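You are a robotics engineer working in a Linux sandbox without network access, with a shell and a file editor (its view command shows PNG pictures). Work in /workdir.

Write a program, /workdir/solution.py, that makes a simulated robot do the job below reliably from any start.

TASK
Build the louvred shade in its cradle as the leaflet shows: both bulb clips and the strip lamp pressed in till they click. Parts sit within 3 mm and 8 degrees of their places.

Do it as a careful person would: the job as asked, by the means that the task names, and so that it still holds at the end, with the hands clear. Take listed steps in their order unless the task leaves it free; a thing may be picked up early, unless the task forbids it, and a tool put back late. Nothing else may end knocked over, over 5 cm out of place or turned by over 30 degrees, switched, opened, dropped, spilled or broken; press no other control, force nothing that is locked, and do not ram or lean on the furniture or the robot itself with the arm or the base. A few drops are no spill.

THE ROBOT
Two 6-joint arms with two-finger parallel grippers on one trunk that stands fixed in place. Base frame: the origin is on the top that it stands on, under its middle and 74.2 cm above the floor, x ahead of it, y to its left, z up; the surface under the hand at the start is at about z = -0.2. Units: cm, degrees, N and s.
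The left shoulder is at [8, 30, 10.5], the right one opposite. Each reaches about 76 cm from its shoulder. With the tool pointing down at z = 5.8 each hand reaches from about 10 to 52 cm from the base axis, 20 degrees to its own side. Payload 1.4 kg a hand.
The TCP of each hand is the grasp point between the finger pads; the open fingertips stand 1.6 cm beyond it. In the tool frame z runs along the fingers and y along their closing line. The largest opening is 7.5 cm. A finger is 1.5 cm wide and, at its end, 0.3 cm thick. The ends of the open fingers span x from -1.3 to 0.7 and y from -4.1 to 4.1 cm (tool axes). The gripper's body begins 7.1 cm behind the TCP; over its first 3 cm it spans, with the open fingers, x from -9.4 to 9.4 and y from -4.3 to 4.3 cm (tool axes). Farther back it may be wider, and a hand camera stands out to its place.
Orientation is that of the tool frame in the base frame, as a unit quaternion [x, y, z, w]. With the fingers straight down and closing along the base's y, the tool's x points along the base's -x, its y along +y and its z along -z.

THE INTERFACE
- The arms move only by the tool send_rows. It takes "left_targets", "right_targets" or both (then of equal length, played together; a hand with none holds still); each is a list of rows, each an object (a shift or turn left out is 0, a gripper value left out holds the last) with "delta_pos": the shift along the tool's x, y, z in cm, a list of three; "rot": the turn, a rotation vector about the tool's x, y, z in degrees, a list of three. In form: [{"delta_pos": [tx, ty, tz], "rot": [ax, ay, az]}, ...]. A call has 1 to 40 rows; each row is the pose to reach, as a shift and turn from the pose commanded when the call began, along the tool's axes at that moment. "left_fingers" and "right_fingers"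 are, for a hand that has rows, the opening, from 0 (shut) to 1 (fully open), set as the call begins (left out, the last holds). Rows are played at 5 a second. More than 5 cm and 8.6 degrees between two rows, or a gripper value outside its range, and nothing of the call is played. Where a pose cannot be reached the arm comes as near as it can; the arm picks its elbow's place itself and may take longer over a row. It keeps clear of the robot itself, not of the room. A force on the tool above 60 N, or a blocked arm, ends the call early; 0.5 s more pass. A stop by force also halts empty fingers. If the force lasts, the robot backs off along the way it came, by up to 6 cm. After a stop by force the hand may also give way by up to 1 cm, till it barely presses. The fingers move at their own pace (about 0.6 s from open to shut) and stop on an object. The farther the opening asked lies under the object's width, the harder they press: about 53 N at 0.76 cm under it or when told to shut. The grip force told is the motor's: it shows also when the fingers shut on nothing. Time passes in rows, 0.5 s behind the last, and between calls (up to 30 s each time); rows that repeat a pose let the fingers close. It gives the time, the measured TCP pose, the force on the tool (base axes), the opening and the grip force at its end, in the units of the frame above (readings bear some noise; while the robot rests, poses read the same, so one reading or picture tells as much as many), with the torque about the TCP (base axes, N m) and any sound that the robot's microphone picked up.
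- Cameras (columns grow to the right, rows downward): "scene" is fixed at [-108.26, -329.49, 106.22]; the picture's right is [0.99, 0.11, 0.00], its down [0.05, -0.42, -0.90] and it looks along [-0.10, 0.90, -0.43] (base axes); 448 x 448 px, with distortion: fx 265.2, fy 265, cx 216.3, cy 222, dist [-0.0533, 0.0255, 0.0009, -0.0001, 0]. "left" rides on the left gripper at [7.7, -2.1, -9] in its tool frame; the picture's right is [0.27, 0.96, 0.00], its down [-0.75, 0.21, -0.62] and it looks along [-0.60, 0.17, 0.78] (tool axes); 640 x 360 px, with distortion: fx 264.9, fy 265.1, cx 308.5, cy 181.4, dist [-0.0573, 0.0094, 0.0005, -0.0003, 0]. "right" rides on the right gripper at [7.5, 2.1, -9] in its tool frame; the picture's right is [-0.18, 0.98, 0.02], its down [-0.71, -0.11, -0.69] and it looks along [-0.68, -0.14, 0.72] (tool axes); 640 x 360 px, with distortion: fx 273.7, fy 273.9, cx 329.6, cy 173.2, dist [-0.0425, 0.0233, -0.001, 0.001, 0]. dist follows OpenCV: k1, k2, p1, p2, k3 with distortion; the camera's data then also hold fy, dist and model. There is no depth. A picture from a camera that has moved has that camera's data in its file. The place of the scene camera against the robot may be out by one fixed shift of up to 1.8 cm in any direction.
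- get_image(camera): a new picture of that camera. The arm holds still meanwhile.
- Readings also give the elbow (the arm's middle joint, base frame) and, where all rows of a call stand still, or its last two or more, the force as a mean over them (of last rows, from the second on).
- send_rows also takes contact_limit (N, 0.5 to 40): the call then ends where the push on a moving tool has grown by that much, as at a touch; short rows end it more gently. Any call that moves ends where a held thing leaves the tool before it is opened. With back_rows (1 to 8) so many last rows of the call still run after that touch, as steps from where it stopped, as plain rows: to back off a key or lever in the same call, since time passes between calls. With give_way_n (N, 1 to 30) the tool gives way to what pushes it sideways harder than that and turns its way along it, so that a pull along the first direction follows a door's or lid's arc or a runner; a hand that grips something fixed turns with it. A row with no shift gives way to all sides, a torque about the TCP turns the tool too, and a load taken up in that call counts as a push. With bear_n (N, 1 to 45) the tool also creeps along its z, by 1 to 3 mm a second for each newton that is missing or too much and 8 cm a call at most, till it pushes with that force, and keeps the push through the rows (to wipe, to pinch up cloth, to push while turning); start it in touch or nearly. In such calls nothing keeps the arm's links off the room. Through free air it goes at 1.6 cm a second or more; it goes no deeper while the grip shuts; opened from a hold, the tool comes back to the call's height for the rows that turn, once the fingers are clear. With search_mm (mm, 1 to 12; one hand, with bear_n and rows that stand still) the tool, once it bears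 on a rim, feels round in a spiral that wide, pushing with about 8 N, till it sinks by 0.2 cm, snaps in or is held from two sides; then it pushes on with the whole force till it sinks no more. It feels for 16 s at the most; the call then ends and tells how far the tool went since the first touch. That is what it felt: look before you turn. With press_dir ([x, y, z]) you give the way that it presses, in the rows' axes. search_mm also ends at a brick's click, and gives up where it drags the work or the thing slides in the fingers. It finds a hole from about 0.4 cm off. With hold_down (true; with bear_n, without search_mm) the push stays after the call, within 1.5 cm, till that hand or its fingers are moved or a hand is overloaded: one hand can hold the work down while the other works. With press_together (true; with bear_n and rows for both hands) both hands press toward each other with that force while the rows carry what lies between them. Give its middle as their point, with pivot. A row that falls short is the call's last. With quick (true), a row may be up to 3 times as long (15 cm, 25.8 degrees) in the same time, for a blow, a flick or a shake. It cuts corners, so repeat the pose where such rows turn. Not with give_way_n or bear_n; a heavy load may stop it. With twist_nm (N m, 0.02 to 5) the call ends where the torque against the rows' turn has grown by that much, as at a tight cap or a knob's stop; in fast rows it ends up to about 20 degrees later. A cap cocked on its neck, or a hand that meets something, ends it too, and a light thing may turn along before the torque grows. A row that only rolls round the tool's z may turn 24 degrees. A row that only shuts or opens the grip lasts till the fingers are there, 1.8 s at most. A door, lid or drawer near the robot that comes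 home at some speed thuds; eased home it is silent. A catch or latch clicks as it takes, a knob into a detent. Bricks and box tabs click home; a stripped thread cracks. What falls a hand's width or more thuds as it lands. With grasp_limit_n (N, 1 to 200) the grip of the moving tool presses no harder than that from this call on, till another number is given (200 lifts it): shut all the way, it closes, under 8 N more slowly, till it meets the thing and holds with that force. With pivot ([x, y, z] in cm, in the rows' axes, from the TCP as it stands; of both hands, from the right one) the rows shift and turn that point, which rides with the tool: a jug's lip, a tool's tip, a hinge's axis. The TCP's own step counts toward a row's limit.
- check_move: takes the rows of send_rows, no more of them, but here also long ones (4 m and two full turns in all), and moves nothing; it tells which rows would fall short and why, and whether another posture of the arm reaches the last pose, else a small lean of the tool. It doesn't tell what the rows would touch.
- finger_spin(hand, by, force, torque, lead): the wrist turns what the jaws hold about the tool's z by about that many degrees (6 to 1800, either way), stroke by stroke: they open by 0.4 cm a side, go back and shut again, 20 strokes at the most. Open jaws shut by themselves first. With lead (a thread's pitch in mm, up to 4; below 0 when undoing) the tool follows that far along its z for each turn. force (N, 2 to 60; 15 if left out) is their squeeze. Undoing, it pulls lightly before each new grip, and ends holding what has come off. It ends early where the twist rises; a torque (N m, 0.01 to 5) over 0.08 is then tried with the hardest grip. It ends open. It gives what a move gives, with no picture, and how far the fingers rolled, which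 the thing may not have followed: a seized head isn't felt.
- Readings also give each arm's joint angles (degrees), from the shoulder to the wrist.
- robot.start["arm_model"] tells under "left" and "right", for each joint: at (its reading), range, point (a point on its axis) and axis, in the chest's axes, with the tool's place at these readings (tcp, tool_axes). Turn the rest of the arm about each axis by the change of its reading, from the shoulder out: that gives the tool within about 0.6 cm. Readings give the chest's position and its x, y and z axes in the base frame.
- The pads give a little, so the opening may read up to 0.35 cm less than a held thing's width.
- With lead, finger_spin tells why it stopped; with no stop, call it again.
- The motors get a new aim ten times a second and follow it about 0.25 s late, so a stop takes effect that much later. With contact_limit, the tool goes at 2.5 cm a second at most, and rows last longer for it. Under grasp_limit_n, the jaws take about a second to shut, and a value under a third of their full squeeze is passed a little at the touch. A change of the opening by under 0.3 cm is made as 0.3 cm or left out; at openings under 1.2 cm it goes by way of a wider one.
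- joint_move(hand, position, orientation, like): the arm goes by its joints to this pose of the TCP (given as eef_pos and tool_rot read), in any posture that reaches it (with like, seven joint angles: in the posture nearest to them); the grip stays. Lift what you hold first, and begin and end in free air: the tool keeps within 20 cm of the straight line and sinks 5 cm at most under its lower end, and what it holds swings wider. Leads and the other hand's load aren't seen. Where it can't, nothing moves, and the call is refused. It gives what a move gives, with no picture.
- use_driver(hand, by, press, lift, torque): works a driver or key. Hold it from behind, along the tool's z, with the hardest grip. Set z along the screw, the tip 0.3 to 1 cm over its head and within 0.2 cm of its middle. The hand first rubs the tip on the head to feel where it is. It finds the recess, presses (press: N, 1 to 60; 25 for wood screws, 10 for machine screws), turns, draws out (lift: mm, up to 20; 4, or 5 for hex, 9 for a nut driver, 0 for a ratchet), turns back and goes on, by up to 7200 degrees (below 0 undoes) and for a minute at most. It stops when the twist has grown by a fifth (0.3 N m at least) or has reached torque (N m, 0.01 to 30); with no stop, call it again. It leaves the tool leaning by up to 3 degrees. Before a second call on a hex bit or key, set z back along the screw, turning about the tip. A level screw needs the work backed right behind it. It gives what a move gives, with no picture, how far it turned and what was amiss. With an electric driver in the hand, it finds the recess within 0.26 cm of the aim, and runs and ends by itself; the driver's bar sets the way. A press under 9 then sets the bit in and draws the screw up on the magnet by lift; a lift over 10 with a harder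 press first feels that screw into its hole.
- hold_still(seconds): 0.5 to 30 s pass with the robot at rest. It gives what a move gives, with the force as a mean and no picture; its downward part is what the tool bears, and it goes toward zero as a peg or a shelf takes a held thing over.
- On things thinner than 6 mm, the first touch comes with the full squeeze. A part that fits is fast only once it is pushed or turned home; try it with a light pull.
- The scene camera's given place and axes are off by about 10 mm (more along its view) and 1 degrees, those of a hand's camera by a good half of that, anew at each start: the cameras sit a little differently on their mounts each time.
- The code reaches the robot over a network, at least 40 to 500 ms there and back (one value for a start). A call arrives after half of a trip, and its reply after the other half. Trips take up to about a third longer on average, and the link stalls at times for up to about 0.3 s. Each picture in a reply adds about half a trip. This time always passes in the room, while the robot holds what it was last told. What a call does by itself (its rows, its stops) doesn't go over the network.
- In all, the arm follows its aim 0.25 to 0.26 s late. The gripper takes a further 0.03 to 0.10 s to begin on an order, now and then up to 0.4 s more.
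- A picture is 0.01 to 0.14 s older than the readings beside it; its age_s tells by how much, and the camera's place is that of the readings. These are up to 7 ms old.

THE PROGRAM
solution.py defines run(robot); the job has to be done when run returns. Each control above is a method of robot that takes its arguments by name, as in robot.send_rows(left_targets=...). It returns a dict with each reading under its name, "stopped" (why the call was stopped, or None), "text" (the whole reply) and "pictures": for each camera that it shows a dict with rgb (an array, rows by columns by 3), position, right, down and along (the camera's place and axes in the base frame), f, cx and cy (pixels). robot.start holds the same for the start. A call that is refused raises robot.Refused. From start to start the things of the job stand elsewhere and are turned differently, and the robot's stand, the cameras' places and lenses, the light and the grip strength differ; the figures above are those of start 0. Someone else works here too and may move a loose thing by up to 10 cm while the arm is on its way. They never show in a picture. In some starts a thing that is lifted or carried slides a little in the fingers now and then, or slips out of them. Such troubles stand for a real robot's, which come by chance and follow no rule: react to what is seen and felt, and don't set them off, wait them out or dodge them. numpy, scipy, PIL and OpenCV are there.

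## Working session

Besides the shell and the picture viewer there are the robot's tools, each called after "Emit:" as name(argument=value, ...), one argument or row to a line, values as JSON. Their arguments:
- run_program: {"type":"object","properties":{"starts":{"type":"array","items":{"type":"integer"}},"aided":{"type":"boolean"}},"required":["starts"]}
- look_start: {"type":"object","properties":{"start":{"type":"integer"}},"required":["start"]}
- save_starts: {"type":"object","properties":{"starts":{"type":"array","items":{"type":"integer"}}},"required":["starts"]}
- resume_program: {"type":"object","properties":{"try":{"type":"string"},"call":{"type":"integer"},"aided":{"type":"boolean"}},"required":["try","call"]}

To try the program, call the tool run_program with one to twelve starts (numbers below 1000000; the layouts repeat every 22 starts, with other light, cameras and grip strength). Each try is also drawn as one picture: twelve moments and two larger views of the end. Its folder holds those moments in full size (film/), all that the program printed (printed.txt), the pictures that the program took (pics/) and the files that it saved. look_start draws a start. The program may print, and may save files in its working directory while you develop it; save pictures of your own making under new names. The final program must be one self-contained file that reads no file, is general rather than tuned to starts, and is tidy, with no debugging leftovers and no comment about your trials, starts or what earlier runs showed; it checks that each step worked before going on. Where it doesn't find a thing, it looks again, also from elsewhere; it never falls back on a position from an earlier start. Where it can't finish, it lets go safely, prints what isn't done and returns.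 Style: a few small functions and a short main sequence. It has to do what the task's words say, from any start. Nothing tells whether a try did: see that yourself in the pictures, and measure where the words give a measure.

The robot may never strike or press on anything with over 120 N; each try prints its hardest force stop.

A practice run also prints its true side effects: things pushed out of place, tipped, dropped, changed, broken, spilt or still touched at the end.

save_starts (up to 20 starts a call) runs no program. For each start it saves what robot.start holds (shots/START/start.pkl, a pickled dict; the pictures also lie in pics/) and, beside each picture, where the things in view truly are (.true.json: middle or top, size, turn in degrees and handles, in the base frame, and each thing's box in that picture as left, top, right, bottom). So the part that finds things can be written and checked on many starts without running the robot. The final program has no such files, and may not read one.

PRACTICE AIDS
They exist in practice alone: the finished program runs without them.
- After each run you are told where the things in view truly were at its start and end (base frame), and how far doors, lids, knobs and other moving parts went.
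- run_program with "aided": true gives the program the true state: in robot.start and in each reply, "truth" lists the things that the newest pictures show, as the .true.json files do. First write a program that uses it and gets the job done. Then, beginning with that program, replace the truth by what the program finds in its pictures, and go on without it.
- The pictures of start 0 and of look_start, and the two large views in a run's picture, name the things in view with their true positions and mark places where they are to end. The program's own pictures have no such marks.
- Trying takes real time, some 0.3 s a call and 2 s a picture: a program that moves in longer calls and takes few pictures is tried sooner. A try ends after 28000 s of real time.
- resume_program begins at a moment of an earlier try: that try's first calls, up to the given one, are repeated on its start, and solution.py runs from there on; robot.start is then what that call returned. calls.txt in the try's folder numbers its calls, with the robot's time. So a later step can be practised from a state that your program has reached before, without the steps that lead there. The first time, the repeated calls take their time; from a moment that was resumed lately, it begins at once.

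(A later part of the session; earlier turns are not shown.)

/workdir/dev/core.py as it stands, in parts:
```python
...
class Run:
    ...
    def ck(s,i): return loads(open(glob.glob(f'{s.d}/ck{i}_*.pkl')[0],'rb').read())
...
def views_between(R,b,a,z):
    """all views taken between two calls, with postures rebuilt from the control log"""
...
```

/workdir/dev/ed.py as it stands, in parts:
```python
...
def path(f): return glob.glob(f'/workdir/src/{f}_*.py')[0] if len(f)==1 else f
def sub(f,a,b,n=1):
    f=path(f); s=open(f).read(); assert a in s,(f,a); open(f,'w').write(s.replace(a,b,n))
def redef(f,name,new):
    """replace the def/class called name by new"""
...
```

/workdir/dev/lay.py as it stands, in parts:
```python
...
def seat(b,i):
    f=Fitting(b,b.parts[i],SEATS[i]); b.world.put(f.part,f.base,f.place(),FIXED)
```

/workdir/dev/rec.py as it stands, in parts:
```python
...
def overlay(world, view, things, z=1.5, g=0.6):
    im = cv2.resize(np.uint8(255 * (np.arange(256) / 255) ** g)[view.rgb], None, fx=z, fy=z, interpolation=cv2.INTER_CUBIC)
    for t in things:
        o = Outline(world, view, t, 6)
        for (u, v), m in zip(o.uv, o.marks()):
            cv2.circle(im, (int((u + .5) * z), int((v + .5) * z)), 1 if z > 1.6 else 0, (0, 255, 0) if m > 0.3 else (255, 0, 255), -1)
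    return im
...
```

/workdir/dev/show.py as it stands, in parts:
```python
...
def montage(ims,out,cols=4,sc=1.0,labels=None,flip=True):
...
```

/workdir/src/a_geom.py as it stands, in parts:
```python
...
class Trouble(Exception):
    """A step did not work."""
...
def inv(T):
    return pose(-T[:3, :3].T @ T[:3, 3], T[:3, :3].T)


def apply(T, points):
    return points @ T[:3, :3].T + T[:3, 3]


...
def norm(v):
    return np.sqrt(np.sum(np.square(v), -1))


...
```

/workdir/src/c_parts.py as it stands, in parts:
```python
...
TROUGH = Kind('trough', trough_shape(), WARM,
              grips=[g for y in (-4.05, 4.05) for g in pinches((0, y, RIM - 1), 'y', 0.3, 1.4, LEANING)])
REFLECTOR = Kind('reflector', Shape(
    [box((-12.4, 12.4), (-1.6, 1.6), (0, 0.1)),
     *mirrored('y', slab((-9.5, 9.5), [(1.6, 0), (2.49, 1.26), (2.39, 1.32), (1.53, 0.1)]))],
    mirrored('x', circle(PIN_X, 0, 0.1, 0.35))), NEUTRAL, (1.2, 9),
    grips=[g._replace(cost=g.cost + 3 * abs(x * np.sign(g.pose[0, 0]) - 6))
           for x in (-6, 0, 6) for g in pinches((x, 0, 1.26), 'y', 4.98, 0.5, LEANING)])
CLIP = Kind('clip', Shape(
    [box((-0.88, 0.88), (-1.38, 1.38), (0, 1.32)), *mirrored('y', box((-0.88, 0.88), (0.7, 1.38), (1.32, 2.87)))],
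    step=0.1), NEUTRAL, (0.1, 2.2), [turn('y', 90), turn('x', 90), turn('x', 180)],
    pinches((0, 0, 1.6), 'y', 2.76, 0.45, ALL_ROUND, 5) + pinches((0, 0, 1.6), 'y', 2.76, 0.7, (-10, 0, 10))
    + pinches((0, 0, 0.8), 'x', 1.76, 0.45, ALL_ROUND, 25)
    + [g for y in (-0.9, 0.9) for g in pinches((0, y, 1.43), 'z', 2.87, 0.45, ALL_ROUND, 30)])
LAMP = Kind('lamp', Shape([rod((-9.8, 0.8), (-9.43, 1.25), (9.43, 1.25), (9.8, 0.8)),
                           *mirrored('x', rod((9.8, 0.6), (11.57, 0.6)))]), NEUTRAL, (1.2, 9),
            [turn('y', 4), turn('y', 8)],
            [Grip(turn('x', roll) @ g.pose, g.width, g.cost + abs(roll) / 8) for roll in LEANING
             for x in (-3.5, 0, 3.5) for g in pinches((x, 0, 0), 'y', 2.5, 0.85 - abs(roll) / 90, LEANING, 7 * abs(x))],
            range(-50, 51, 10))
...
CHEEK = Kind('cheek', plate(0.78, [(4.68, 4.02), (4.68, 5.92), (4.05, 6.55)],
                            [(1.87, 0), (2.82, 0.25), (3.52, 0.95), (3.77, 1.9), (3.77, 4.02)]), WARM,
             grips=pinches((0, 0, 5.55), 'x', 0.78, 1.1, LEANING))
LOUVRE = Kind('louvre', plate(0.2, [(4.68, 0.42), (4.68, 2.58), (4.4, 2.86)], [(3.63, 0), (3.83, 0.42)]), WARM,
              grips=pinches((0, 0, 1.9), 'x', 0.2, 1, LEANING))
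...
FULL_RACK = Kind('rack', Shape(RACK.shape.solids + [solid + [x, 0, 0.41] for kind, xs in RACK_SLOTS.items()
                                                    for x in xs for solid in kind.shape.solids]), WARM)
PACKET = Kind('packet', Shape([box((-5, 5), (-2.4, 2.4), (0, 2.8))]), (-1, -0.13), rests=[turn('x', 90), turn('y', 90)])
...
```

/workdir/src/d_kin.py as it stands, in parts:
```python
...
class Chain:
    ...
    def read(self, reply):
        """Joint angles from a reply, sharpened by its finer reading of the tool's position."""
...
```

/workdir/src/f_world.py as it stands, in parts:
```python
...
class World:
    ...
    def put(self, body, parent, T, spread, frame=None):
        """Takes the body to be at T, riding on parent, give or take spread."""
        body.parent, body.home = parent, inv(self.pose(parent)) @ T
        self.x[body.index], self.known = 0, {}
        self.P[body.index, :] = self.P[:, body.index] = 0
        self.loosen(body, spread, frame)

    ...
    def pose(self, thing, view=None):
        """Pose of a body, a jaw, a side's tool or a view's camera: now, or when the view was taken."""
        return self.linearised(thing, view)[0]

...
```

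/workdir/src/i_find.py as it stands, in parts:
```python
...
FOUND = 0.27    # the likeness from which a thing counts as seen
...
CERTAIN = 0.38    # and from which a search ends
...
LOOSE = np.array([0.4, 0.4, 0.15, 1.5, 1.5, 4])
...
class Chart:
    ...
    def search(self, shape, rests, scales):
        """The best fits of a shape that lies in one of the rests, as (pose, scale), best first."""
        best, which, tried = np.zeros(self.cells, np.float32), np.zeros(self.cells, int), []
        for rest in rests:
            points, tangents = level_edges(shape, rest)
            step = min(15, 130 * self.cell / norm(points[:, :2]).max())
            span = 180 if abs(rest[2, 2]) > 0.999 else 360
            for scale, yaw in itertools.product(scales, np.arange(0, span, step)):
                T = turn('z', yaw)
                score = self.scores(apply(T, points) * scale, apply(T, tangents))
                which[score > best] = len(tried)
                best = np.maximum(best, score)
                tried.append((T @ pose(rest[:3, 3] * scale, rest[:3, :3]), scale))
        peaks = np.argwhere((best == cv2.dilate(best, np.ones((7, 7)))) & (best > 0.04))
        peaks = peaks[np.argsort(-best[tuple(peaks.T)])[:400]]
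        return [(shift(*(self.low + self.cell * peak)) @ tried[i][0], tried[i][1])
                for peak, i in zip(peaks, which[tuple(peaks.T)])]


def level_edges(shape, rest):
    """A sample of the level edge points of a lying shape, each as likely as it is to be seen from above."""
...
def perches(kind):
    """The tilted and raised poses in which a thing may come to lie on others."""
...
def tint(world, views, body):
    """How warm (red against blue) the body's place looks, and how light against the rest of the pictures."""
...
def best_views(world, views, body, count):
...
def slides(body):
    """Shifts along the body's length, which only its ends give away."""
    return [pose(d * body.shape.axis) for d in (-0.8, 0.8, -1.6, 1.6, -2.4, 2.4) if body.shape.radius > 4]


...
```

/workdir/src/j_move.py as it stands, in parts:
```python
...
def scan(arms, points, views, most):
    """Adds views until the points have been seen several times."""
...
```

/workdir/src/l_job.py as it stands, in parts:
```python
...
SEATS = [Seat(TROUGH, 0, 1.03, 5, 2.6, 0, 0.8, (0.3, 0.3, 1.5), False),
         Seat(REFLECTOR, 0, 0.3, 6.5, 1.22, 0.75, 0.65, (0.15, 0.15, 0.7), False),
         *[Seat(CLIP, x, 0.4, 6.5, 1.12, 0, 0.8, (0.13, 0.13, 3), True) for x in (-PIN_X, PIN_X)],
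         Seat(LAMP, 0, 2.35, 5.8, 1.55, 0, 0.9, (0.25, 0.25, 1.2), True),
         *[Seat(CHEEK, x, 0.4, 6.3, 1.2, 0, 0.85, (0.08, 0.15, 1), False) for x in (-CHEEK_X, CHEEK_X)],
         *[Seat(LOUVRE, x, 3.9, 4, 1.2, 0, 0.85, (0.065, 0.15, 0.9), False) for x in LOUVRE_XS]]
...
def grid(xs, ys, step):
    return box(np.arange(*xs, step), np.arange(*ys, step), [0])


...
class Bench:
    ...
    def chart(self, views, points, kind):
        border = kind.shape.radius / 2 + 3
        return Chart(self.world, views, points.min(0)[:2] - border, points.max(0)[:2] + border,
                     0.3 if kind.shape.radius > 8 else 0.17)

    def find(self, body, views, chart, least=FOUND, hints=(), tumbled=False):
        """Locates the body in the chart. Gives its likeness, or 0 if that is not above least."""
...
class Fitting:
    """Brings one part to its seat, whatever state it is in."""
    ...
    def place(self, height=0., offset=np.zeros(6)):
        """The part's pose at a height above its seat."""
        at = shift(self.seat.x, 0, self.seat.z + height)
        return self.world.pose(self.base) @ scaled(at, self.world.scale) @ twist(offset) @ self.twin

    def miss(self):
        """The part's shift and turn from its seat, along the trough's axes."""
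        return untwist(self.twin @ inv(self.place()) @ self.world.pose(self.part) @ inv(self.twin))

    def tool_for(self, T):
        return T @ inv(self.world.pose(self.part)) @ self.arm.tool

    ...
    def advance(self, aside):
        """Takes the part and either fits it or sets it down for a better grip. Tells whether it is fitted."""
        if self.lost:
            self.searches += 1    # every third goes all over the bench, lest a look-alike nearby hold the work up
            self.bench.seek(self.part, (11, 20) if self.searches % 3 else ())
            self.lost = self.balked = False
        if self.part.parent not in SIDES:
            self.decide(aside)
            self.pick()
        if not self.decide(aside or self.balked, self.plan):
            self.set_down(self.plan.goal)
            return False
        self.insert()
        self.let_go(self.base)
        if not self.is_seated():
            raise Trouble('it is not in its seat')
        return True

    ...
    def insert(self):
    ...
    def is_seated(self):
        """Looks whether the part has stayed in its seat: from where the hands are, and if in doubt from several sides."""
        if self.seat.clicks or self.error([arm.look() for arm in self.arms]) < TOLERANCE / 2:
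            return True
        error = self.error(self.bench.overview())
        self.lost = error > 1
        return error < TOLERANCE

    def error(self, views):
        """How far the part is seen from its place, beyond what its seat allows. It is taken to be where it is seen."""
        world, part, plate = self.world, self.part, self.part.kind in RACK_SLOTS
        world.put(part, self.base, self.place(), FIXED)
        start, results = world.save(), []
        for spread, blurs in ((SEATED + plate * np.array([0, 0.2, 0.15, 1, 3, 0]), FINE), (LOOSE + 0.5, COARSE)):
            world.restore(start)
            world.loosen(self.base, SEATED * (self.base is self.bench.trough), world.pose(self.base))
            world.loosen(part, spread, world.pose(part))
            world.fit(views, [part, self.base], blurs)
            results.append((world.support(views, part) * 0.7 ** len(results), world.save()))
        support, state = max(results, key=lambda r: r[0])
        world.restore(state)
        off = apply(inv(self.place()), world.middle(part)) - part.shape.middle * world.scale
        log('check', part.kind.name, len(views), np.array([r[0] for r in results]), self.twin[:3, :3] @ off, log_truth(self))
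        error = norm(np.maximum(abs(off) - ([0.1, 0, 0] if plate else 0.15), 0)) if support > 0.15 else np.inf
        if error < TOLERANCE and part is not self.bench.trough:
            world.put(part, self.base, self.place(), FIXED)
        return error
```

```bash
cd /workdir && cat src/j_move.py src/k_plan.py; cat dev/build.py; cat dev/x_drop.py
```

```text
# ---------------------------------------------------------------- moving about without touching anything

ELBOW_ROOM = 1.5


def bulk(arm, path, gap):
    """The solids of the hand and of what it holds, each with its poses along a path of joint angles."""
    world = arm.world
    links = world.base(arm.side) @ np.array([arm.chain.links(q) for q in path])
    tools = links[:, 5] @ pose(TOOL)
    solids = [(shape, tools @ shift(y=direction * gap / 2)) for direction, shape in HAND.items()]
    solids += [(CAMERA, tools @ world.mount(arm.side)), (WRIST_MOTOR, links[:, 3])]
    if arm.held:
        solids.append((arm.held.shape, tools @ inv(arm.tool) @ world.sized_pose(arm.held)))
    return solids


class Space:
    """The obstacles around one arm: the table, the things but for one, and the other arm."""

    def __init__(self, arm, but=None, alone=False):
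        self.arm, world = arm, arm.world
        self.obstacles = [(b.shape, np.linalg.inv(world.sized_pose(b)))
                          for b in world.located() if b is not but and b.parent not in SIDES]
        if not alone:
            self.obstacles.append((IDLE_ARM, turn('z', arm.rest[0]) @ pose(-arm.chain.base * [1, -1, 1])))

    def around(self, shape, poses, reach):
        return np.min([apart(shape, back @ poses, other, reach) for other, back in self.obstacles], 0)

    def clearances(self, path, gap, reach=ELBOW_ROOM):
        """The free room, up to reach, around each solid of the hand (rows) at each point of the path."""
        return np.array([np.minimum(self.around(shape, poses, reach), apply_each(poses, shape.corners)[..., 2].min(1))
                         for shape, poses in bulk(self.arm, path, gap)])

    def route(self, goal, gap):
        """Joint angles to pass through to goal, with as much room on the way as at its ends."""
        start, random, best = self.arm.q, np.random.default_rng(0), (-np.inf, None)
        ends = self.clearances([start, goal], gap)
        for trial in range(60):
            vias = np.array([start, goal]) - np.eye(1, 6, 1) * min(7 * trial, 28)
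            if trial > 4:
                vias += random.normal(size=(2, 6)) * [15, 10, 12, 12, 8, 40] * min(trial / 15, 1.5)
                vias = np.clip(vias, LOWEST + 5, HIGHEST - 5)
            vias[:, 1] = np.maximum(vias[:, 1], -40)
            corners = [start, *vias, goal]
            path = np.vstack([along(a, b, 4) for a, b in zip(corners, corners[1:])])
            need = np.min([ends[:, [i]] + norm(path - q) / 30 for i, q in enumerate((start, goal))], 0)
            spare = (self.clearances(path, gap) - np.minimum(need, ELBOW_ROOM)).min()
            best = max(best, (spare, corners[1:] if trial else [goal]), key=lambda b: b[0])
            if spare > -0.3 - trial / 100:
                break
        log('route', trial, best[0]) if trial > 4 else 0
        if best[0] < -1.3:
            raise Trouble('there is no free way')
        return best[1]


def travel(arm, goal, gap=None):
    """Moves the arm to the joint angles goal. The fingers open to gap on the way, but shut only there."""
    opens = gap is not None and gap > arm.gap + 0.1
    if abs(goal - arm.q).max() > 1 or opens:
        arm.follow(Space(arm).route(goal, gap if opens else arm.gap), gap=gap if opens else None)
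    if gap is not None and gap < arm.gap - 0.25:
        arm.grip(gap)


def park(arm):
    if abs(arm.q - arm.rest).max() > 5:
        travel(arm, arm.rest, None if arm.held else 0)


def sightings(view, mask, cameras, points):
    """How well a camera like that of the view sees each point (columns) through a mask from each pose (rows)."""
    local = apply_each(np.linalg.inv(cameras), points)
    free = sample(mask, view.pixels(local)) * view.shows(local)
    return free * (cameras[:, 2, 3:] / norm(local)) ** 2 * np.minimum(1, 28 / norm(local))


def scan(arms, points, views, most):
    """Adds views until the points have been seen several times."""
    world, views, random = arms[0].world, list(views), np.random.default_rng(int(arms[0].reply['clock']))
    choices, worth = [], []
    for arm in arms:
        pool = random.uniform([-95, -28, 60, 35, -40, -105], [95, 40, 130, 82, 40, 105], (1200, 6))
        tools = world.base(arm.side) @ np.array([arm.chain.tool(q) for q in pool])
        high = tools[:, 2, 3] > 12
        choices += [(arm, q) for q in pool[high]]
        worth.append(sightings(arm.model, arm.model.edges.free, tools[high] @ world.mount(arm.side), points))
    worth, chosen, spaces = np.vstack(worth), [], {arm: Space(arm) for arm in arms}
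    seen = sum(sightings(view, edges_of(world, view).lit, world.pose(view)[None], points)[0] for view in views)
    while len(chosen) < most and (gain := (worth * np.exp(-seen)).mean(1)).max() > 0.015:
        i = gain.argmax()
        arm, q = choices[i]
        if spaces[arm].clearances([q], 0, 3).min() > 2.5:
            chosen.append(choices[i])
            seen = seen + worth[i]
        worth[i] = 0
    log('scan', len(chosen), np.percentile(seen, [0, 10, 50]))
    for arm, q in sorted(chosen, key=lambda c: (c[0].side, c[1][5])):
        with contextlib.suppress(Trouble):
            park(arm.other)
            travel(arm, q, 0)
            views.append(arm.look())
    return views


# ---------------------------------------------------------------- choosing grips

Plan = collections.namedtuple('Plan', 'cost arm grip opening goal')


def strain(arm, tools, rise, least):
    """The cost of holding the tool at poses, with the least room for the joints, and of lifting it by rise."""
    (q, _), (room, above) = arm.solve(np.array([tools, shift(z=rise) @ tools]))
    cost = 150 / np.maximum(np.minimum(room, above + 10), 6) + 3 * np.maximum(6 - room, 0) - np.minimum(above, 0)
    cost += 1.5 * np.maximum(q[:, 2] - 143, 0)    # a tightly folded arm may meet its own base
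    cost += sum(20 * np.exp(-np.sum(((tools - T) / [0.6, 0.6, 0.6, 7]) ** 2, (1, 2))) for T in arm.snags)
    return np.where((room > least) & (above > -9), cost, np.inf)


def pick_room(space, T, width):
    """The cost of the lack of room for taking something at the tool pose T, and the best opening."""
    path, room = space.arm.solve(np.array([shift(z=0.2) @ T, shift(z=0.8) @ T @ shift(z=-0.8), approach(T)]))
    costs = []
    for extra, risk in ((2, 0), (1.2, 3), (0.7, 12)):
        opening = min(width + extra, FULL_GAP)
        free = space.clearances(path, opening)[:5].min(1)
        fingers, rest = free[:2].min(), free[2:].min()
        cost = 40 * max(0.4 - fingers, 0) + 15 * (ELBOW_ROOM - rest) if fingers > 0.03 and rest > 0.4 else np.inf
        costs.append((cost + risk if room.min() > -12 else np.inf, opening))
        if fingers > 0.35 or rest <= 0.4:
            break
    return min(costs)


def place_room(space, T, width):
    free = space.clearances(space.arm.solve(np.array([T, approach(T)]))[0], width + 0.2)
    fingers, rest = free[:2, 0].min(), free[2:5].min()
    return 150 * max(0.2 - fingers, 0) + 15 * (ELBOW_ROOM - rest) if fingers > -0.06 and rest > 0.4 else np.inf


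def best_plan(arms, part, T, goals, rise, held=None, effort=40):
    """The cheapest way to take the part at T and hold it at one of the goals, given as (cost, pose); or None.

    held is the plan by which the part is in a hand already.
    """
    world, options, picks, best = arms[0].world, [], {}, None
    grips = [Grip(scaled(g.pose, world.scale), g.width * world.scale, g.cost) for g in part.kind.grips]
    if held:
        arms, grips = [held.arm], [held.grip._replace(pose=inv(T) @ held.arm.tool)]
        picks[held.arm, 0] = 0, held.opening
    holds, spaces = np.array([g.pose for g in grips]), {arm: Space(arm, but=part) for arm in arms}
    fees, targets = map(np.array, zip(*goals))
    for arm in arms:
        outmost = np.vstack([HAND[0].corners, apply(world.mount(arm.side), CAMERA.corners)])
        taking = [0] if held else strain(arm, T @ holds, 3, -5 if part.shape.radius < 8 else 0) + [g.cost for g in grips]
        for i in np.nonzero(np.isfinite(taking) & ((T @ holds)[:, 2, 2] < -0.55))[0]:
            tools = targets @ holds[i]
            lean = np.degrees(np.arccos(np.clip(-tools[:, 2, 2], -1, 1)))
            js = np.nonzero((lean < 56) & ((tools[:, 2, :3] @ outmost.T).min(1) + tools[:, 2, 3] > 0.5))[0]
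            swing = abs(arm.solve(tools[js])[0] - arm.solve(T @ holds[i])[0]).max(1)
            costs = taking[i] + strain(arm, tools[js], rise, 3) + lean[js] / 5 + swing / 30 + fees[js]
            options += [(cost, arm, i, j) for cost, j in zip(costs, js) if cost < np.inf]
    for cost, arm, i, j in sorted(options, key=lambda o: o[0]):
        if best and (cost > best.cost or effort < 0):
            break
        if (arm, i) not in picks:
            picks[arm, i] = pick_room(spaces[arm], T @ holds[i], grips[i].width)
        cost += picks[arm, i][0]
        if cost < (best.cost if best else np.inf):
            cost, effort = cost + place_room(spaces[arm], goals[j][1] @ holds[i], grips[i].width), effort - 1
            if cost < (best.cost if best else np.inf):
                best = Plan(cost, arm, grips[i], picks[arm, i][1], goals[j][1])
    return best


def free_spots(space, part, points):
    """Those of the points on the table that are near the part and leave room for it, as (cost, point)."""
    room = space.around(CLIP.shape, np.array([pose(p) for p in points]), 7)
    cost = 2 * (7 - room) + norm(points - space.arm.world.middle(part)) / 6
    return [(cost[i], points[i]) for i in np.argsort(cost)[:40] if room[i] > min(part.shape.radius, 5)]


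def resting_places(arms, part, points, rests):
    """Poses, as (cost, pose), in which the part can be set down in one of the rests, given as (cost, pose)."""
    space = Space(arms[0], but=part, alone=True)
    places = [(a + b, pose(point) @ turn('z', yaw) @ scaled(rest, space.arm.world.scale))
              for a, point in free_spots(space, part, points) for b, rest in rests for yaw in range(0, 360, 30)]
    if part.shape.radius < 5 or not places:
        return places
    room = space.around(part.shape, np.array([T for _, T in places]), 1)
    return [place for place, free in zip(places, room) if free >= 1]


"""build.py final | dev [k=v ...] [ck=runs/xxx:i]"""
import sys,glob,re,base64,os
os.chdir('/workdir')
src=''.join(open(f).read() for f in sorted(glob.glob('src/*.py')))
if sys.argv[1]=='final':
    src=''.join(l for l in src.splitlines(True) if not re.match(r'\s*log(_\w+)?[( ]',l))
else:
    DEV={}
    for a in sys.argv[2:]:
        k,v=a.split('=')
        if k=='ck':
            r,i=v.split(':'); f=glob.glob(f'runs/{r}/ck{i}_*.pkl')[0]
            DEV.update({'from':int(i),'call':int(f.split('_')[-1][:-4]),'state':base64.b64encode(open(f,'rb').read()).decode()}); print('resume',r,DEV['call'])
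        elif k=='x': src+='\n'+open(v).read()
        else: DEV[k]=eval(v)
    src="import os; os.environ['OPENBLAS_NUM_THREADS']='1'\n"+src+open('dev/rec.py').read()+f'DEV = {DEV!r}\n'
compile(src,'solution.py','exec'); open('solution.py','w').write(src)
_play0, _DROPS, _RND = Arm.play, {}, None
def _playdrop(a, aims, gap=None):
    global _RND
    _RND = _RND or np.random.default_rng(int(abs(a.robot.start['left_eef_pos'][0]) * 1000 + a.robot.start['pictures']['left']['f'] * 100))
    p = a.held
    if p is not None and p.kind.name in DEV['drop'] and gap is None:
        k = _DROPS.setdefault(p, _RND.choice(3, p=DEV.get('odds', [0.1, 0.75, 0.15]))); _DROPS[p] -= 1
        if k == 0:
            path = np.vstack([along(x, y, 1) for x, y in zip([a.aim, *aims], aims)]); share = _RND.uniform(0.15, 1); m = max(int(share * len(path)), 1)
            _play0(a, list(path[:m][::-1][::5][::-1])); _play0(a, [a.aim] * 3, a.gap + 0.7); log('DROP', p.kind.name, k, share, a.tool[:3, 3])
            a.other.take_in(a.reply); log('  lies', [(t['centre'], t['yaw'], t['tilt']) for t in REC.truth if p.kind.name in t['name'] and norm(np.array(t['centre'][:2]) - a.tool[:2, 3]) < 12])
            raise Trouble('dropped on purpose')
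    _play0(a, aims, gap)
Arm.play = _playdrop
```

```bash
cd /workdir && ls runs | tail -12; cat dev/l; cat dev/rec.py | head -120
```

```text
026_start69
026_start71
026_start73
026_start76
026_start79
026_start86
027_start101
027_start102
027_start103
027_start104
027_start105
027_start106
#!/bin/bash
# l run from to [grep -v pattern]
awk -v a=$2 -v b=$3 '$1>=a && $1<=b' /workdir/runs/$1/log.txt | grep -v "head pan" | grep -Ev "${4:-XXXX}" | uniq | head -${5:-60} | cut -c1-170 | sed 's/-0\.00/0/g; s/0\.00/0/g; s/-0\.0\b/0/g; s/\b0\.0\b/0/g; s/\b0\./\./g; s/ \[\]//; s/\[0 0 0 0 0 0\]/=/'


import pickle as _pk, time as _tm, traceback as _tb, io as _io, base64 as _b64, zlib as _zl
cv2.setNumThreads(1)
np.set_printoptions(precision=2, suppress=True, linewidth=250)
REC = None
class Recorder:
    def __init__(s, robot, n=0):
        s.r = robot; s.start = robot.start; s.Refused = robot.Refused; s.f = open('log.pkl', 'wb'); s.n = n; s.truth = []; s.out = open('log.txt', 'w'); s.views = open('looks.pkl', 'wb'); s.log('start', {}, s.start)
    def log(s, name, kw, r):
        r = dict(r); r['pictures'] = {k: {a: b for a, b in p.items() if a != 'rgb'} for k, p in (r.get('pictures') or {}).items()}
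        s.truth = s.truth if name == 'get_image' and s.truth else r.get('truth') or s.truth
        s.seen = (s.__dict__.get('seen', []) + (r.get('truth') or []))[:3000]
        _pk.dump((name, kw, r), s.f); s.f.flush()
        odd = [l for l in r['text'].split('\n') if not l.startswith(('left_', 'right_', 'chest', 'clock', 'left joints', 'right joints', 'taken', 'truth', 'stops so far', 'head'))]
        if odd and name not in ('start', 'get_image') and REC: log('  TEXT', ' | '.join(odd)[:300])
    def __getattr__(s, name):
        if name.startswith('__'): raise AttributeError(name)
        def call(**kw):
            r = getattr(s.r, name)(**kw); s.n += 1; s.log(name, kw, r); return r
        return call
def log(*a):
    t = ' '.join(f'{x:.2f}' if isinstance(x, (float, np.floating)) else '[' + ' '.join(f'{y:.2f}' if i < 3 else f'{y:.1f}' for i, y in enumerate(x)) + ']' if isinstance(x, np.ndarray) and x.ndim == 1 else str(x) for x in a)
    if REC: print(REC.n, t, file=REC.out, flush=True)
    else: print(t)
def log_found(w, b, score, least, state):
    w.restore(state); log('find', b.kind.name, score, least, w.middle(b) if b.home is not None else '')
def log_trouble(t):
    log('TROUBLE', t); DEV['troubles'] = DEV.get('troubles', 99) - 1
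    if DEV['troubles'] < 0: raise SystemError('too many troubles')
def log_truth(f):
    tr = [t for t in REC.truth if t['name'].endswith('trough')]; ps = [t for t in REC.truth if t['name'].endswith(f.part.kind.name) or f.part.kind.name in t['name']]
    if not tr or not ps: return ''
    m = apply(inv(f.world.pose(f.world.stand)), f.world.middle(f.part)); p = min(ps, key=lambda t: norm(t['centre'] - m)); t = tr[0]
    if p is t: return f"T{t['centre']} {t['yaw']} {t['tilt']}"
    R = getattr(f.world, 'gauge', np.eye(3)) @ f.world.pose(f.base)[:3, :3]; s = f.world.scale
    d = (np.array(p['centre']) - t['centre']) @ R + [-f.seat.x * s, 0, (RIM / 2 - f.seat.z - f.part.shape.middle[2]) * s]
    return f"T({d[0]:.2f} {d[1]:.2f} {d[2]:.2f} y{(p['yaw'] - t['yaw'] + 90) % 180 - 90:.0f} t{p['tilt']})"
def overlay(world, view, things, z=1.5, g=0.6):
    im = cv2.resize(np.uint8(255 * (np.arange(256) / 255) ** g)[view.rgb], None, fx=z, fy=z, interpolation=cv2.INTER_CUBIC)
    for t in things:
        o = Outline(world, view, t, 6)
        for (u, v), m in zip(o.uv, o.marks()):
            cv2.circle(im, (int((u + .5) * z), int((v + .5) * z)), 1 if z > 1.6 else 0, (0, 255, 0) if m > 0.3 else (255, 0, 255), -1)
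    return im
def _shared():
    g = {k: v for k, v in globals().items() if isinstance(v, (Kind, Shape)) or isinstance(v, type) and v.__module__ == Kind.__module__}
    g.update({k + '.shape': v.shape for k, v in list(g.items()) if isinstance(v, Kind)}); g.update({f'HAND{k}': v for k, v in HAND.items()}); g['robot'] = REC
    return g
def dumps(o):
    ids = {id(v): k for k, v in _shared().items() if v is not None}; b = _io.BytesIO()
    class P(_pk.Pickler):
        def persistent_id(s, o): return ids.get(id(o))
    P(b).dump(o); return _zl.compress(b.getvalue(), 1)
def loads(b):
    g = _shared()
    class U(_pk.Unpickler):
        def persistent_load(s, k): return g[k]
    return U(_io.BytesIO(_zl.decompress(b))).load()
def log_view(world, views, body, beside, scores, start):
    log('  view', body.kind.name, np.array(scores[:3]), *([f'{max(scores[3:]):.2f}' + '!' * int(np.argmax(scores) > 2)] if scores[3:] else []), *[np.array([world.support([view], b) for b in [body] * (len(views) > 1) + list(beside)]) for view in views])
    k = world.known; world.known = {}; world.before = (start[0], start[1].astype(np.float32))
    for i, view in enumerate(views):
        pic = dict(f=view.focal[0], fy=view.focal[1], cx=view.centre[0], cy=view.centre[1], dist=view.lens)
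        if REC: _pk.dump((REC.n - len(views) + 1 + i, dumps((world, view.side, pic, view.postures, body, beside))), REC.views); REC.views.flush()
    world.known = k; world.before = None
_Bench, _run, _fit = Bench, run, Fitting.run
def _fitrun(f):
    i = SEATS.index(f.seat)
    if i < DEV.get('from', 0) or i in DEV.get('skip', ()): return
    for v in [a.model for a in f.arms]: v.rgb = v.colour = None; v.edges = Edges(0, 0, 0, v.edges.free, 0)
    f.world.known = {}; open(f'ck{i}_{REC.n}.pkl', 'wb').write(dumps(f.bench)); log(f'=== {i}', f.part.kind.name, f'cpu {_tm.process_time():.0f}')
    if i >= DEV.get('to', 99): raise SystemError('end of the test')
    return _fit(f)
Fitting.run = _fitrun
_alike, DONE = alike, []
alike = lambda things, *kinds: [t for t in _alike(things, *kinds) if not any(t is d or isinstance(t, Seat) and t == d for d in DONE)]
_look, _survey, VIEWS = Arm.look, Bench.survey, []
def _lookrec(a):
    v = _look(a)
    if VIEWS is not None and 'state' not in DEV: VIEWS.append((REC.n, v))
    return v
def _surveyrec(b):
    global VIEWS
    _survey(b); _pk.dump([(n, v.side, v.postures, v.wobble) for n, v in VIEWS], open('survey.pkl', 'wb')); VIEWS = None
    pairs = [(m, min((t['centre'] for t in REC.seen if p.kind.name in t['name']), key=lambda c: norm(c - m), default=m + 9)) for p in b.parts + [b.packet] if p.home is not None for m in [b.world.middle(p)]]
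    pairs = np.array([p for p in pairs if norm(p[0] - p[1]) < 3.5])
    if len(pairs) > 4: pairs -= pairs.mean(0); pairs[..., 2] = 0; g = Rotation.align_vectors(pairs[:, 1], pairs[:, 0])[0]; b.world.gauge = g.as_matrix(); log('gauge', g.as_rotvec(degrees=True))
    for a in b.arms: log('lag', a.lag[:6].round(2).tolist(), a.lag[12:])
Arm.look, Bench.survey = _lookrec, _surveyrec
_play = Arm.play
def _playrec(a, aims, gap=None):
    r0, a0 = a.reading, a.aim
    _play(a, aims, gap)
    _pk.dump(dict(n=REC.n, side=a.side, r0=r0, a0=a0, aims=np.array(aims), r=a.reading, w=a.chain.weight(a.reading), held=a.held and a.held.kind.name, bias=a.lag), open('ctl.pkl', 'ab'))
Arm.play = _playrec
def run(robot):
    global REC
    REC = Recorder(robot, DEV.get('call', 0))
    if 'state' in DEV:
        b = loads(_b64.b64decode(DEV['state']))
        Bench.__init__ = lambda s, r: s.__dict__.update(b.__dict__); Bench.survey = Bench.make_room = lambda s: None; DONE.extend(x for f in b.fitted for x in (f.part, f.seat))
    try: _run(REC)
    except SystemError as e: print(e)
    except Exception: print(_tb.format_exc()[-900:]); log(_tb.format_exc())
    log(f'END cpu {_tm.process_time():.0f}')
```

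```bash
cd /workdir && for r in runs/027*; do echo == $r; grep -n -E "DROP|lies|TROUBLE|trouble" $r/log.txt | cut -c1-170 | head -30; done
```

```text
== runs/027_start101
33:77 DROP trough 0 0.31 [28.90 23.83 10.44]
34:77   lies [([32.0, 24.4, 3.8], 94.0, 7)]
35:77 TROUBLE dropped on purpose
65:133 DROP reflector 0 0.39 [23.80 -2.30 11.42]
66:133   lies [([22.3, 3.3, 0.2], 103.0, 0)]
67:133 TROUBLE dropped on purpose
96:196 DROP clip 0 0.96 [22.36 -8.99 5.51]
97:196   lies [([22.2, -8.5, 0.9], -12.0, 90)]
98:196 TROUBLE dropped on purpose
115:238 TROUBLE it is not where it was
135:279 TROUBLE the fingers missed it
180:369 DROP clip 0 0.90 [20.19 -9.81 7.20]
181:369   lies [([26.4, -5.4, 0.4], -172.0, 90)]
182:369 TROUBLE dropped on purpose
239:461 DROP lamp 0 0.71 [36.75 -1.57 14.91]
240:461   lies [([35.5, -2.0, 3.9], -94.0, 119)]
241:461 TROUBLE dropped on purpose
249:510 TROUBLE the lamp is not to be seen
262:561 TROUBLE the fingers missed it
265:596 TROUBLE the lamp is not to be seen
== runs/027_start102
34:89 DROP reflector 0 0.79 [26.30 39.82 3.18]
35:89   lies [([26.9, 46.4, -0.3], 90.0, 0)]
36:89 TROUBLE dropped on purpose
63:137 DROP trough 0 0.79 [36.26 34.09 9.39]
64:137   lies [([41.0, 33.2, 3.2], 85.0, 0)]
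65:137 TROUBLE dropped on purpose
73:183 TROUBLE the trough is not to be seen
103:231 TROUBLE stopped in row 8 (left hand): the held thing left the tool; the commanded pose is now the measured one
134:286 DROP clip 0 0.89 [26.50 43.40 9.53]
135:286   lies [([27.1, 50.7, 0.0], 169.0, 90)]
136:286 TROUBLE dropped on purpose
== runs/027_start103
31:78 DROP trough 0 0.62 [30.21 23.69 6.53]
32:78   lies [([33.5, 24.7, 2.5], 98.0, 0)]
33:78 TROUBLE dropped on purpose
58:133 DROP reflector 0 0.53 [17.58 -5.19 3.40]
59:133   lies [([18.1, 1.4, 0.3], -97.0, 0)]
60:133 TROUBLE dropped on purpose
89:197 DROP clip 0 0.31 [13.53 -9.23 12.76]
90:197   lies [([11.0, -19.7, 1.0], -155.0, 90), ([22.6, -10.4, 0.5], 18.0, 90)]
91:197 TROUBLE dropped on purpose
94:216 TROUBLE there is no way to move it
97:234 TROUBLE there is no way to move it
100:264 TROUBLE there is no way to move it
103:280 TROUBLE there is no way to move it
107:299 TROUBLE there is no way to move it
110:329 TROUBLE there is no way to move it
113:347 TROUBLE there is no way to move it
116:365 TROUBLE there is no way to move it
119:395 TROUBLE there is no way to move it
122:413 TROUBLE there is no way to move it
== runs/027_start104
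33:80 DROP trough 0 0.34 [36.13 16.87 13.76]
34:80   lies [([35.0, 19.5, 2.1], 21.0, 0)]
35:80 TROUBLE dropped on purpose
63:137 DROP reflector 0 0.99 [38.21 -10.75 10.00]
64:137   lies [([37.3, -5.1, 1.5], -88.0, 0)]
65:137 TROUBLE dropped on purpose
73:185 TROUBLE the reflector is not to be seen
81:231 TROUBLE the reflector is not to be seen
86:261 TROUBLE it is not where it was
89:274 TROUBLE there is no way to move it
98:298 TROUBLE the fingers missed it
103:335 TROUBLE it is not where it was
108:354 TROUBLE it is not where it was
113:373 TROUBLE it is not where it was
118:406 TROUBLE it is not where it was
123:423 TROUBLE it is not where it was
131:443 TROUBLE the fingers missed it
== runs/027_start105
32:79 DROP clip 0 0.33 [40.01 -19.56 10.28]
33:79   lies [([40.3, -19.5, 2.1], -95.0, 180)]
34:79 TROUBLE dropped on purpose
== runs/027_start106
33:80 DROP trough 0 0.87 [33.41 -5.60 15.59]
34:80   lies [([38.2, -5.1, 4.6], -93.0, 5)]
35:80 TROUBLE dropped on purpose
64:134 DROP reflector 0 0.78 [33.99 -12.16 13.60]
65:134   lies [([37.9, -6.6, 1.8], 87.0, 179)]
66:134 TROUBLE dropped on purpose
74:182 TROUBLE the reflector is not to be seen
82:230 TROUBLE the reflector is not to be seen
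85:260 TROUBLE the reflector is not to be seen
93:304 TROUBLE the reflector is not to be seen
97:322 TROUBLE there is no way to move it
100:352 TROUBLE there is no way to move it
108:400 TROUBLE there is no way to move it
116:448 TROUBLE there is no way to move it
119:480 TROUBLE there is no way to move it
127:528 TROUBLE there is no way to move it
135:572 TROUBLE there is no way to move it
```

```bash
cd /workdir && cat dev/ed.py; cat dev/core.py; cat dev/t31.py; cat dev/p; cat dev/q | head -40
```

```text
import re,glob
def path(f): return glob.glob(f'/workdir/src/{f}_*.py')[0] if len(f)==1 else f
def sub(f,a,b,n=1):
    f=path(f); s=open(f).read(); assert a in s,(f,a); open(f,'w').write(s.replace(a,b,n))
def redef(f,name,new):
    """replace the def/class called name by new"""
    f=path(f); L=open(f).read().split('\n'); I=[i for i,l in enumerate(L) if re.match(rf'\s*(def|class) {name}\b',l)]; assert len(I)==1,(name,I); i=I[0]
    ind=len(L[i])-len(L[i].lstrip()); j=i+1
    while j<len(L) and (not L[j].strip() or len(L[j])-len(L[j].lstrip())>ind): j+=1
    if new:
        while not L[j-1].strip(): j-=1
    L[i:j]=new.strip('\n').split('\n') if new else []; open(f,'w').write('\n'.join(L))
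import sys,pickle,time,glob,os,json; sys.path.insert(0,'/workdir/dev')
os.environ.setdefault('OPENBLAS_NUM_THREADS','1')
from show import *
for f in sorted(glob.glob('/workdir/src/*.py'))+['/workdir/dev/rec.py']: exec(compile(open(f).read(),f,'exec'))
DEV={}
def stream(f):
    f=open(f,'rb'); L=[]
    while True:
        try: L.append(pickle.load(f))
        except Exception: return L
def readlog(run): return stream(f'{run}/log.pkl')
def getpic(run,L,n,side):
    p=dict(L[n][2]['pictures'][side]); k=sum(side in e[2]['pictures'] for e in L[n+1:]); fs=sorted(glob.glob(f'{run}/pics/*_{side}.png'),key=lambda f:int(os.path.basename(f).split('_')[0])); p['rgb']=cv2.imread(fs[-1-k])[...,::-1].copy(); return p
class Run:
    def __init__(s,name):
        s.d=glob.glob(f'/workdir/runs/{name}*')[0] if not os.path.isdir(f'/workdir/runs/{name}') else f'/workdir/runs/{name}'; s.L=readlog(s.d); s.looks=dict(stream(s.d+'/looks.pkl'))
        m=__import__('re').search(r"'call': (\d+)",open(s.d+'/solution.py').read()); s.n0=int(m[1]) if m else 0
    def pic(s,n):
        side=list(s.L[n-s.n0][2]['pictures'])[0]; return getpic(s.d,s.L,n-s.n0,side)
    def look(s,n):
        W,side,pic,po,body,beside=loads(s.looks[n]); return W,View(side,s.pic(n),po),body,list(beside)
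    def ck(s,i): return loads(open(glob.glob(f'{s.d}/ck{i}_*.pkl')[0],'rb').read())
def survey_of(name):
    R=Run(name); b=R.ck(0); views=[]
    for n,side,po,wob in pickle.load(open(R.d+'/survey.pkl','rb')):
        v=View(side,R.pic(n),po,b.arms[SIDES.index(side)].white); v.wobble=wob; v.n=n; views.append(v)
    th=[]
    for e in R.L[:n+1]:
        for t in e[2].get('truth') or []:
            if not any(t['name']==o['name'] and norm(np.array(t['centre'])-o['centre'])<.6 for o in th): th.append(t)
    return R,b,views,th
def crop_to(W,v,things,im,z,pad=25):
    uv=np.vstack([v.pixels(apply(inv(W.pose(v))@W.sized_pose(t),t.shape.corners)) for t in things]); lo=np.clip(uv.min(0)-pad,0,v.size-20)*z; hi=np.clip(uv.max(0)+pad,20,v.size)*z
    return im[int(lo[1]):int(hi[1]),int(lo[0]):int(hi[0])]
def at_look(name,n):
    """(run, bench, fitting) as they were after the look n"""
    R=Run(name); i=max(int(f.split('/ck')[1].split('_')[0]) for f in glob.glob(R.d+'/ck*') if int(f.split('_')[-1][:-4])<n); b=R.ck(i)
    W,v,body,_=R.look(n); w=b.world; mp=dict(zip(W.bodies,w.bodies)); x,P,st=W.save(); w.restore((x,P,[(mp.get(p,p),h,s) for p,h,s in st])); w.note(W.postures)
    for a in b.arms: a.reading,a.torque,a.gap=W.postures[a.side]
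    f=Fitting(b,b.parts[i],SEATS[i]); a=b.arms[SIDES.index(v.side)]; f.plan=Plan(0,a,min(f.part.kind.grips,key=lambda g:abs(g.width*w.scale-a.gap))._replace(width=a.gap),4,None); f.view=v
    return R,b,f
def views_between(R,b,a,z):
    """all views taken between two calls, with postures rebuilt from the control log"""
    C=stream(R.d+'/ctl.pkl'); out=[]
    for n in range(a,z+1):
        if R.L[n][0]!='get_image': continue
        po={}
        for arm in b.arms:
            c=[c for c in C if c['side']==arm.side and c['n']<n][-1]
            po[arm.side]=(c['r'],c['w']-STIFFNESS*(c['aims'][-1]-c['r']),R.L[c['n']][2][arm.side+'_finger_gap'])
        side=R.L[n][1]['camera']; v=View(side,R.pic(n),po,b.arms[SIDES.index(side)].white); v.n=n; out.append(v)
    return out
def tile(im,w=380,h=300):
    s=min(w/im.shape[1],h/im.shape[0]); im=cv2.resize(im,None,fx=s,fy=s,interpolation=cv2.INTER_AREA); c=np.zeros((h,w,3),np.uint8); c[:im.shape[0],:im.shape[1]]=im[:h,:w]; return c
class Replay:
    """a robot that gives the recorded replies"""
    class Refused(Exception): pass
    def __init__(s,name): s.d='/workdir/runs/'+name; s.L=readlog(s.d); s.n=0; s.start=s.reply(0)
    def reply(s,n):
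        r=dict(s.L[n][2])
        if s.L[n][0] in('start','get_image'): r['pictures']={k:getpic(s.d,s.L,n,k) for k in r['pictures'] if k in SIDES}
        return r
    def __getattr__(s,name):
        if name.startswith('__'): raise AttributeError(name)
        def call(**kw):
            s.n+=1; assert s.L[s.n][0]==name,(s.n,name,s.L[s.n][0]); return s.reply(s.n)
        return call
def first_views(name):
    Arm.look,Arm.play=_look,_play
    b=Bench(Replay(name)); return b,b.look_round()
"""t31 RUN idx a b x y: seek a tumbled part in recorded views"""
exec(open('/workdir/dev/core.py').read())
run=sys.argv[1]; i,a,z=map(int,sys.argv[2:5]); x,y=map(float,sys.argv[5:7])
R=Run(run); b=R.ck(i); W=b.world; views=views_between(R,b,a,z); kind=SEATS[i].kind
part=R.look(max(n for n in R.looks if n<a))[2]; part=[p for p in b.parts if p.index[0]==part.index[0]][0]; part.home=None; t=time.time()
pts=np.array([x,y,0])+grid((-11,12),(-11,12),11/3)
f=b.find(part,views,b.chart(views,pts,kind),0.3,(),True); print(f,time.time()-t)
if f:
    print(untwist(W.pose(part))); nv=best_views(W,views,part,3); montage([overlay(W,v,[part],0.75) for v in nv],'/workdir/pics/m.png',3,1,[v.n for v in nv])
#!/bin/bash
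# p run.. : compact summary of insertions
for r in "$@"; do echo "-- $r"; awk '/===/{printf "\n%s %s: ", $1,substr($4,1,4); k=0;c=0} / peck /{k++} / down /{gsub(/[][]|T\(|\)/,""); if(k<4) printf "p%d y%s/%s z%s/%s ", k,$4,$10,$5,$11} / check /{gsub(/[][]|T\(|\)/,""); if(c!=$1&&!($3=="trough"&&$1>300)) printf "| v%s %s (%s %s %s) T %s %s %s ", $4,$5,$7,$8,$9,$10,$11,$12; c=$1}' runs/$r/log.txt | sed 's/-\?0\.00/0/g; s/\b0\././g' | tail -n +${FROM:-2} | cut -c1-180; echo; done
#!/bin/bash
for r in "$@"; do printf "%s" "${r##*/}"; awk '/===/{on=($4=="louvre"); k=0} /plan 0/{s=substr($4,1,1); gsub(/\]/,"",$12); tw=($12>0)?"+":"-"} / peck /{k++; gsub(/[][]|T\(|\)/,""); px=$3; pw=$8} / down /&&on{gsub(/[][]|T\(|\)/,""); printf " | %s%s n%d x%s w%s", s,tw,k,px,pw}' $r/log.txt | sed 's/-\?0\.00/0/g; s/\b0\././g; s/\([xw]\)0\./\1./g'; echo; done
```

```bash
cd /workdir && cat > /tmp/a.py <<'E'
exec(open('/workdir/dev/core.py').read())
for k in (TROUGH,REFLECTOR,CLIP,LAMP,CHEEK,LOUVRE,FULL_RACK,PACKET):
    t=time.time()
    a=[len(level_edges(k.shape,r)[0]) for r in k.rests]
    P=list(perches(k)); b=[len(level_edges(k.shape,r)[0]) for r in P[::6]]
    print(k.name,a,len(P),np.percentile(b,[0,10,25,50,100]),round(time.time()-t,1))
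E
python /tmp/a.py; dev/l 027_start101 196 330 "view|peck|lined" 60
```

```text
trough [160] 210 [160. 160. 160. 160. 160.] 0.8
reflector [160] 210 [160. 160. 160. 160. 160.] 0.1
clip [110, 141, 126, 94] 600 [  0.    0.   48.5  60.  141. ] 0.1
lamp [160, 160, 160, 160] 840 [160. 160. 160. 160. 160.] 0.6
cheek [114] 210 [ 22.  22.  22. 106. 118.] 0.0
louvre [118] 210 [  5.   5.   6. 117. 123.] 0.0
rack [160] 294 [160. 160. 160. 160. 160.] 1.3
packet [160, 158, 99] 570 [  0.   0.  35.  64. 160.] 0.1
196 DROP clip 0 .96 [22.36 -8.99 5.51]
196   lies [([22.2, -8.5, .9], -12.0, 90)]
196 TROUBLE dropped on purpose
199 scan 7 [2.57 2.99 4.51]
216 find clip .45 .38 [22.15 -8.61 1.23]
216 plan 2 left 73.53 3.68 [17.04 -6.19 1.32 80.9 -46.7 -46.7] cpu 152
219 seen [0 -.08 0 -2.0 0 -1.7]
224 grip [.19 -.20 -.05 .2 .6 -.3] 1.65 1.68
225 load .60
226 in hand [-.04 .01 -.03 -.3 1.4 .5]
226 plan 2 left 22.99 3.68 [17.04 -6.19 1.32 80.9 -46.7 -46.7] cpu 155
228 in hand [-.06 .02 -.05 -.7 -14.3 1.0]
234 plan 2 right 33.86 3.68 [17.48 -9.86 1.32 69.3 -69.3 -69.3] cpu 158
238 TROUBLE it is not where it was
238 scan 7 [2.55 3.25 3.89]
255 find clip .42 .38 [16.52 -6.34 .86]
255 plan 1 right 57.95 4.63 [15.74 -1.13 .29 -26.1 7.0 148.0] cpu 161
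257 seen [-.02 .06 .01 0 0 0]
261 grip [-.09 .04 -.11 0 -.2 .2] 2.58 2.63
262 load .94
263 in hand [-.04 -.02 -.02 -.1 .9 .2]
263 plan 1 right 31.58 4.63 [19.08 -7.02 .29 -20.9 12.1 118.6] cpu 161
265 in hand =
271 plan 0 left 15.58 4.63 [35.61 8.37 1.46 -.1 -.1 95.0] cpu 162
275 seen =
279 grip [.13 .03 .02 -.1 .3 -.1] 0 2.63
279 TROUBLE the fingers missed it
282 scan 15 [.89 1.78 3.02]
314 find clip .49 .27 [10.40 -4.90 1.33]
314 plan 1 right 41.82 4.63 [15.34 -.89 0 0 0 150.0] cpu 165
316 seen [-.02 -.02 -.01 0 0 -.1]
320 grip [.02 -.02 0 0 0 0] 2.60 2.63
321 load .32
322 in hand [.03 -.03 .03 .2 1.5 -.4]
322 plan 1 right 11.86 4.63 [15.34 -.89 0 0 0 150.0] cpu 166
324 in hand [-.01 -.05 0 0 -.1 -.1]
330 plan 0 right 21.03 4.63 [35.61 8.36 1.47 -.1 -.1 95.0] cpu 166
```

```bash
cd /workdir && cat > /tmp/e.py <<'E'
import sys; sys.path.insert(0,'dev')
from ed import *
sub('i','''            points, tangents = level_edges(shape, rest)
''','''            points, tangents = level_edges(shape, rest)
            if len(points) < 40:
                continue
''')
E
python /tmp/e.py; dev/l 027_start104 137 300 "view|peck|lined" 40; cat > /tmp/b.py <<'E'
exec(open('/workdir/dev/core.py').read())
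R=Run('027_start104'); b=R.ck(1); W=b.world; views=views_between(R,b,138,156); kind=REFLECTOR
part=b.parts[1]; part.home=None; t=time.time()
pts=np.array([38,-5,0])+grid((-11,12),(-11,12),11/3)
F=Fitting(b,part,SEATS[1])
f=b.find(part,views,b.chart(views,pts,kind),0.1,[F.place()],False); print(f,time.time()-t)
if f:
    print(F.miss(), tint(W,views,part)); nv=best_views(W,views,part,6); montage([overlay(W,v,[part],0.75) for v in nv],'/workdir/pics/m.png',3,1,[v.n for v in nv])
E
python /tmp/b.py
```

```text
137 DROP reflector 0 .99 [38.21 -10.75 10]
137   lies [([37.3, -5.1, 1.5], -88.0, 0)]
137 TROUBLE dropped on purpose
140 scan 6 [2.10 2.96 3.80]
153 find reflector .16 .38 [37.74 -4.38 8.67]
153 find reflector .20 .38 [55.30 12.35 6.62]
153 scan 5 [1.30 2.57 3.60]
165 find reflector .18 .38 [38.19 -4.63 7.82]
165 scan 9 [1.28 2.08 3.47]
185 find reflector .26 .27 [32.04 -53.60 .73]
185 TROUBLE the reflector is not to be seen
185 scan 7 [2.99 3.27 4.38]
201 find reflector .20 .38 [56.40 -19.56 .44]
201 find reflector .15 .38 [48.63 -3.55 1.29]
201 scan 6 [1.83 2.41 4.04]
215 find reflector .11 .38 [38.38 -7.26 8.67]
215 scan 7 [.88 1.83 3.37]
231 find reflector .25 .27 [31.81 -53.65 .62]
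231 TROUBLE the reflector is not to be seen
231 scan 13 [1.13 1.85 2.89]
259 find reflector .27 .27 [32.04 -53.75 .56]
259 plan 0 right 42.45 6.91 [37.73 -4.75 2.15 .3 .1 93.3] cpu 203
261 TROUBLE it is not where it was
261 scan 6 [2.61 3.43 4.11]
274 find reflector .40 .38 [47.26 -67.44 .14]
274 TROUBLE there is no way to move it
274 scan 8 [2.21 2.65 3.81]
291 find reflector .42 .38 [47.22 -67.40 .37]
291 plan 1 right 128.51 5.61 [23.02 -11.64 0 0 0 120.0] cpu 212
294 seen [0 0 -.16 0 -.6 -.3]
297   TEXT right hand out of reach, approached as far as the arm can: row 6 (row 6: joint 4, 6 at its end (1 is at the shoulder); short by 1.0 cm and 1.0 degrees)
298 grip [-.04 .32 -1.04 .5 .7 2.6] 5.59 4.91
298 TROUBLE the fingers missed it
300 scan 15 [.69 1.91 3.19]
find reflector 0.64 0.10 [37.65 -4.92 1.96]
0.6350447757742667 1.5863795280456543
[ 0.16 -0.07 -0.1   0.12 -0.5  -0.32] (np.float64(-0.003819431525504404), np.float64(2.8590379083413406))
```

```bash
cd /workdir && cat > /tmp/e.py <<'E'
import sys; sys.path.insert(0,'dev')
from ed import *
redef('l','seek','''
    def seek(self, part, radii=(11, 20), hints=()):
        """Looks for a part within the radii of where it was, then all over the bench. hints are poses to try first."""
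        world, regions, views = self.world, [(self.area, FOUND, False)], []
        last = None if part.home is None else world.pose(part)
        if last is not None:
            hints, middle = [T @ S for T in (last, *hints) for S in (np.eye(4), *slides(part))], world.middle(part)
            regions[:0] = [(middle * [1, 1, 0] + grid((-r, r + 1), (-r, r + 1), r / 3), CERTAIN, r < 15) for r in radii]
        part.parent = part.home = None
        for points, least, tumbled in regions:
            views = scan(self.arms, points, views, 8 if least > FOUND else 20)
            if views and self.find(part, views, self.chart(views, points, part.kind), least, hints, tumbled):
                return
        if last is not None:
            world.put(part, None, last, LOOSE)
        raise Trouble(f'the {part.kind.name} is not to be seen')
''')
sub('l','''            self.bench.seek(self.part, (11, 20) if self.searches % 3 else ())
            self.lost = self.balked = False
''','''            self.bench.seek(self.part, (11, 20) if self.searches % 3 else (), [self.place()])
            self.lost = self.balked = False
            if not self.seat.clicks and norm(self.offset()) < 0.6 and self.is_seated():
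                return True
''')
sub('l','''    def tool_for(self, T):''','''    def offset(self):
        """The shift of the part's middle from its seat, whichever way round it is."""
        return apply(inv(self.place()), self.world.middle(self.part)) - self.part.shape.middle * self.world.scale

    def tool_for(self, T):''')
sub('l','''        off = apply(inv(self.place()), world.middle(part)) - part.shape.middle * world.scale
''','''        off = self.offset()
''')
E
python /tmp/e.py; grep -n "self.place()" src/l_job.py | head -30
```

```text
224:        return untwist(self.twin @ inv(self.place()) @ self.world.pose(self.part) @ inv(self.twin))
228:        return apply(inv(self.place()), self.world.middle(self.part)) - self.part.shape.middle * self.world.scale
271:            self.bench.seek(self.part, (11, 20) if self.searches % 3 else (), [self.place()])
473:                    arm.play([arm.aim_for(arm.solve(self.tool_for(self.place()))[0], np.zeros(6), push)] * 3)
488:        world.put(part, self.base, self.place(), FIXED)
502:            world.put(part, self.base, self.place(), FIXED)
```

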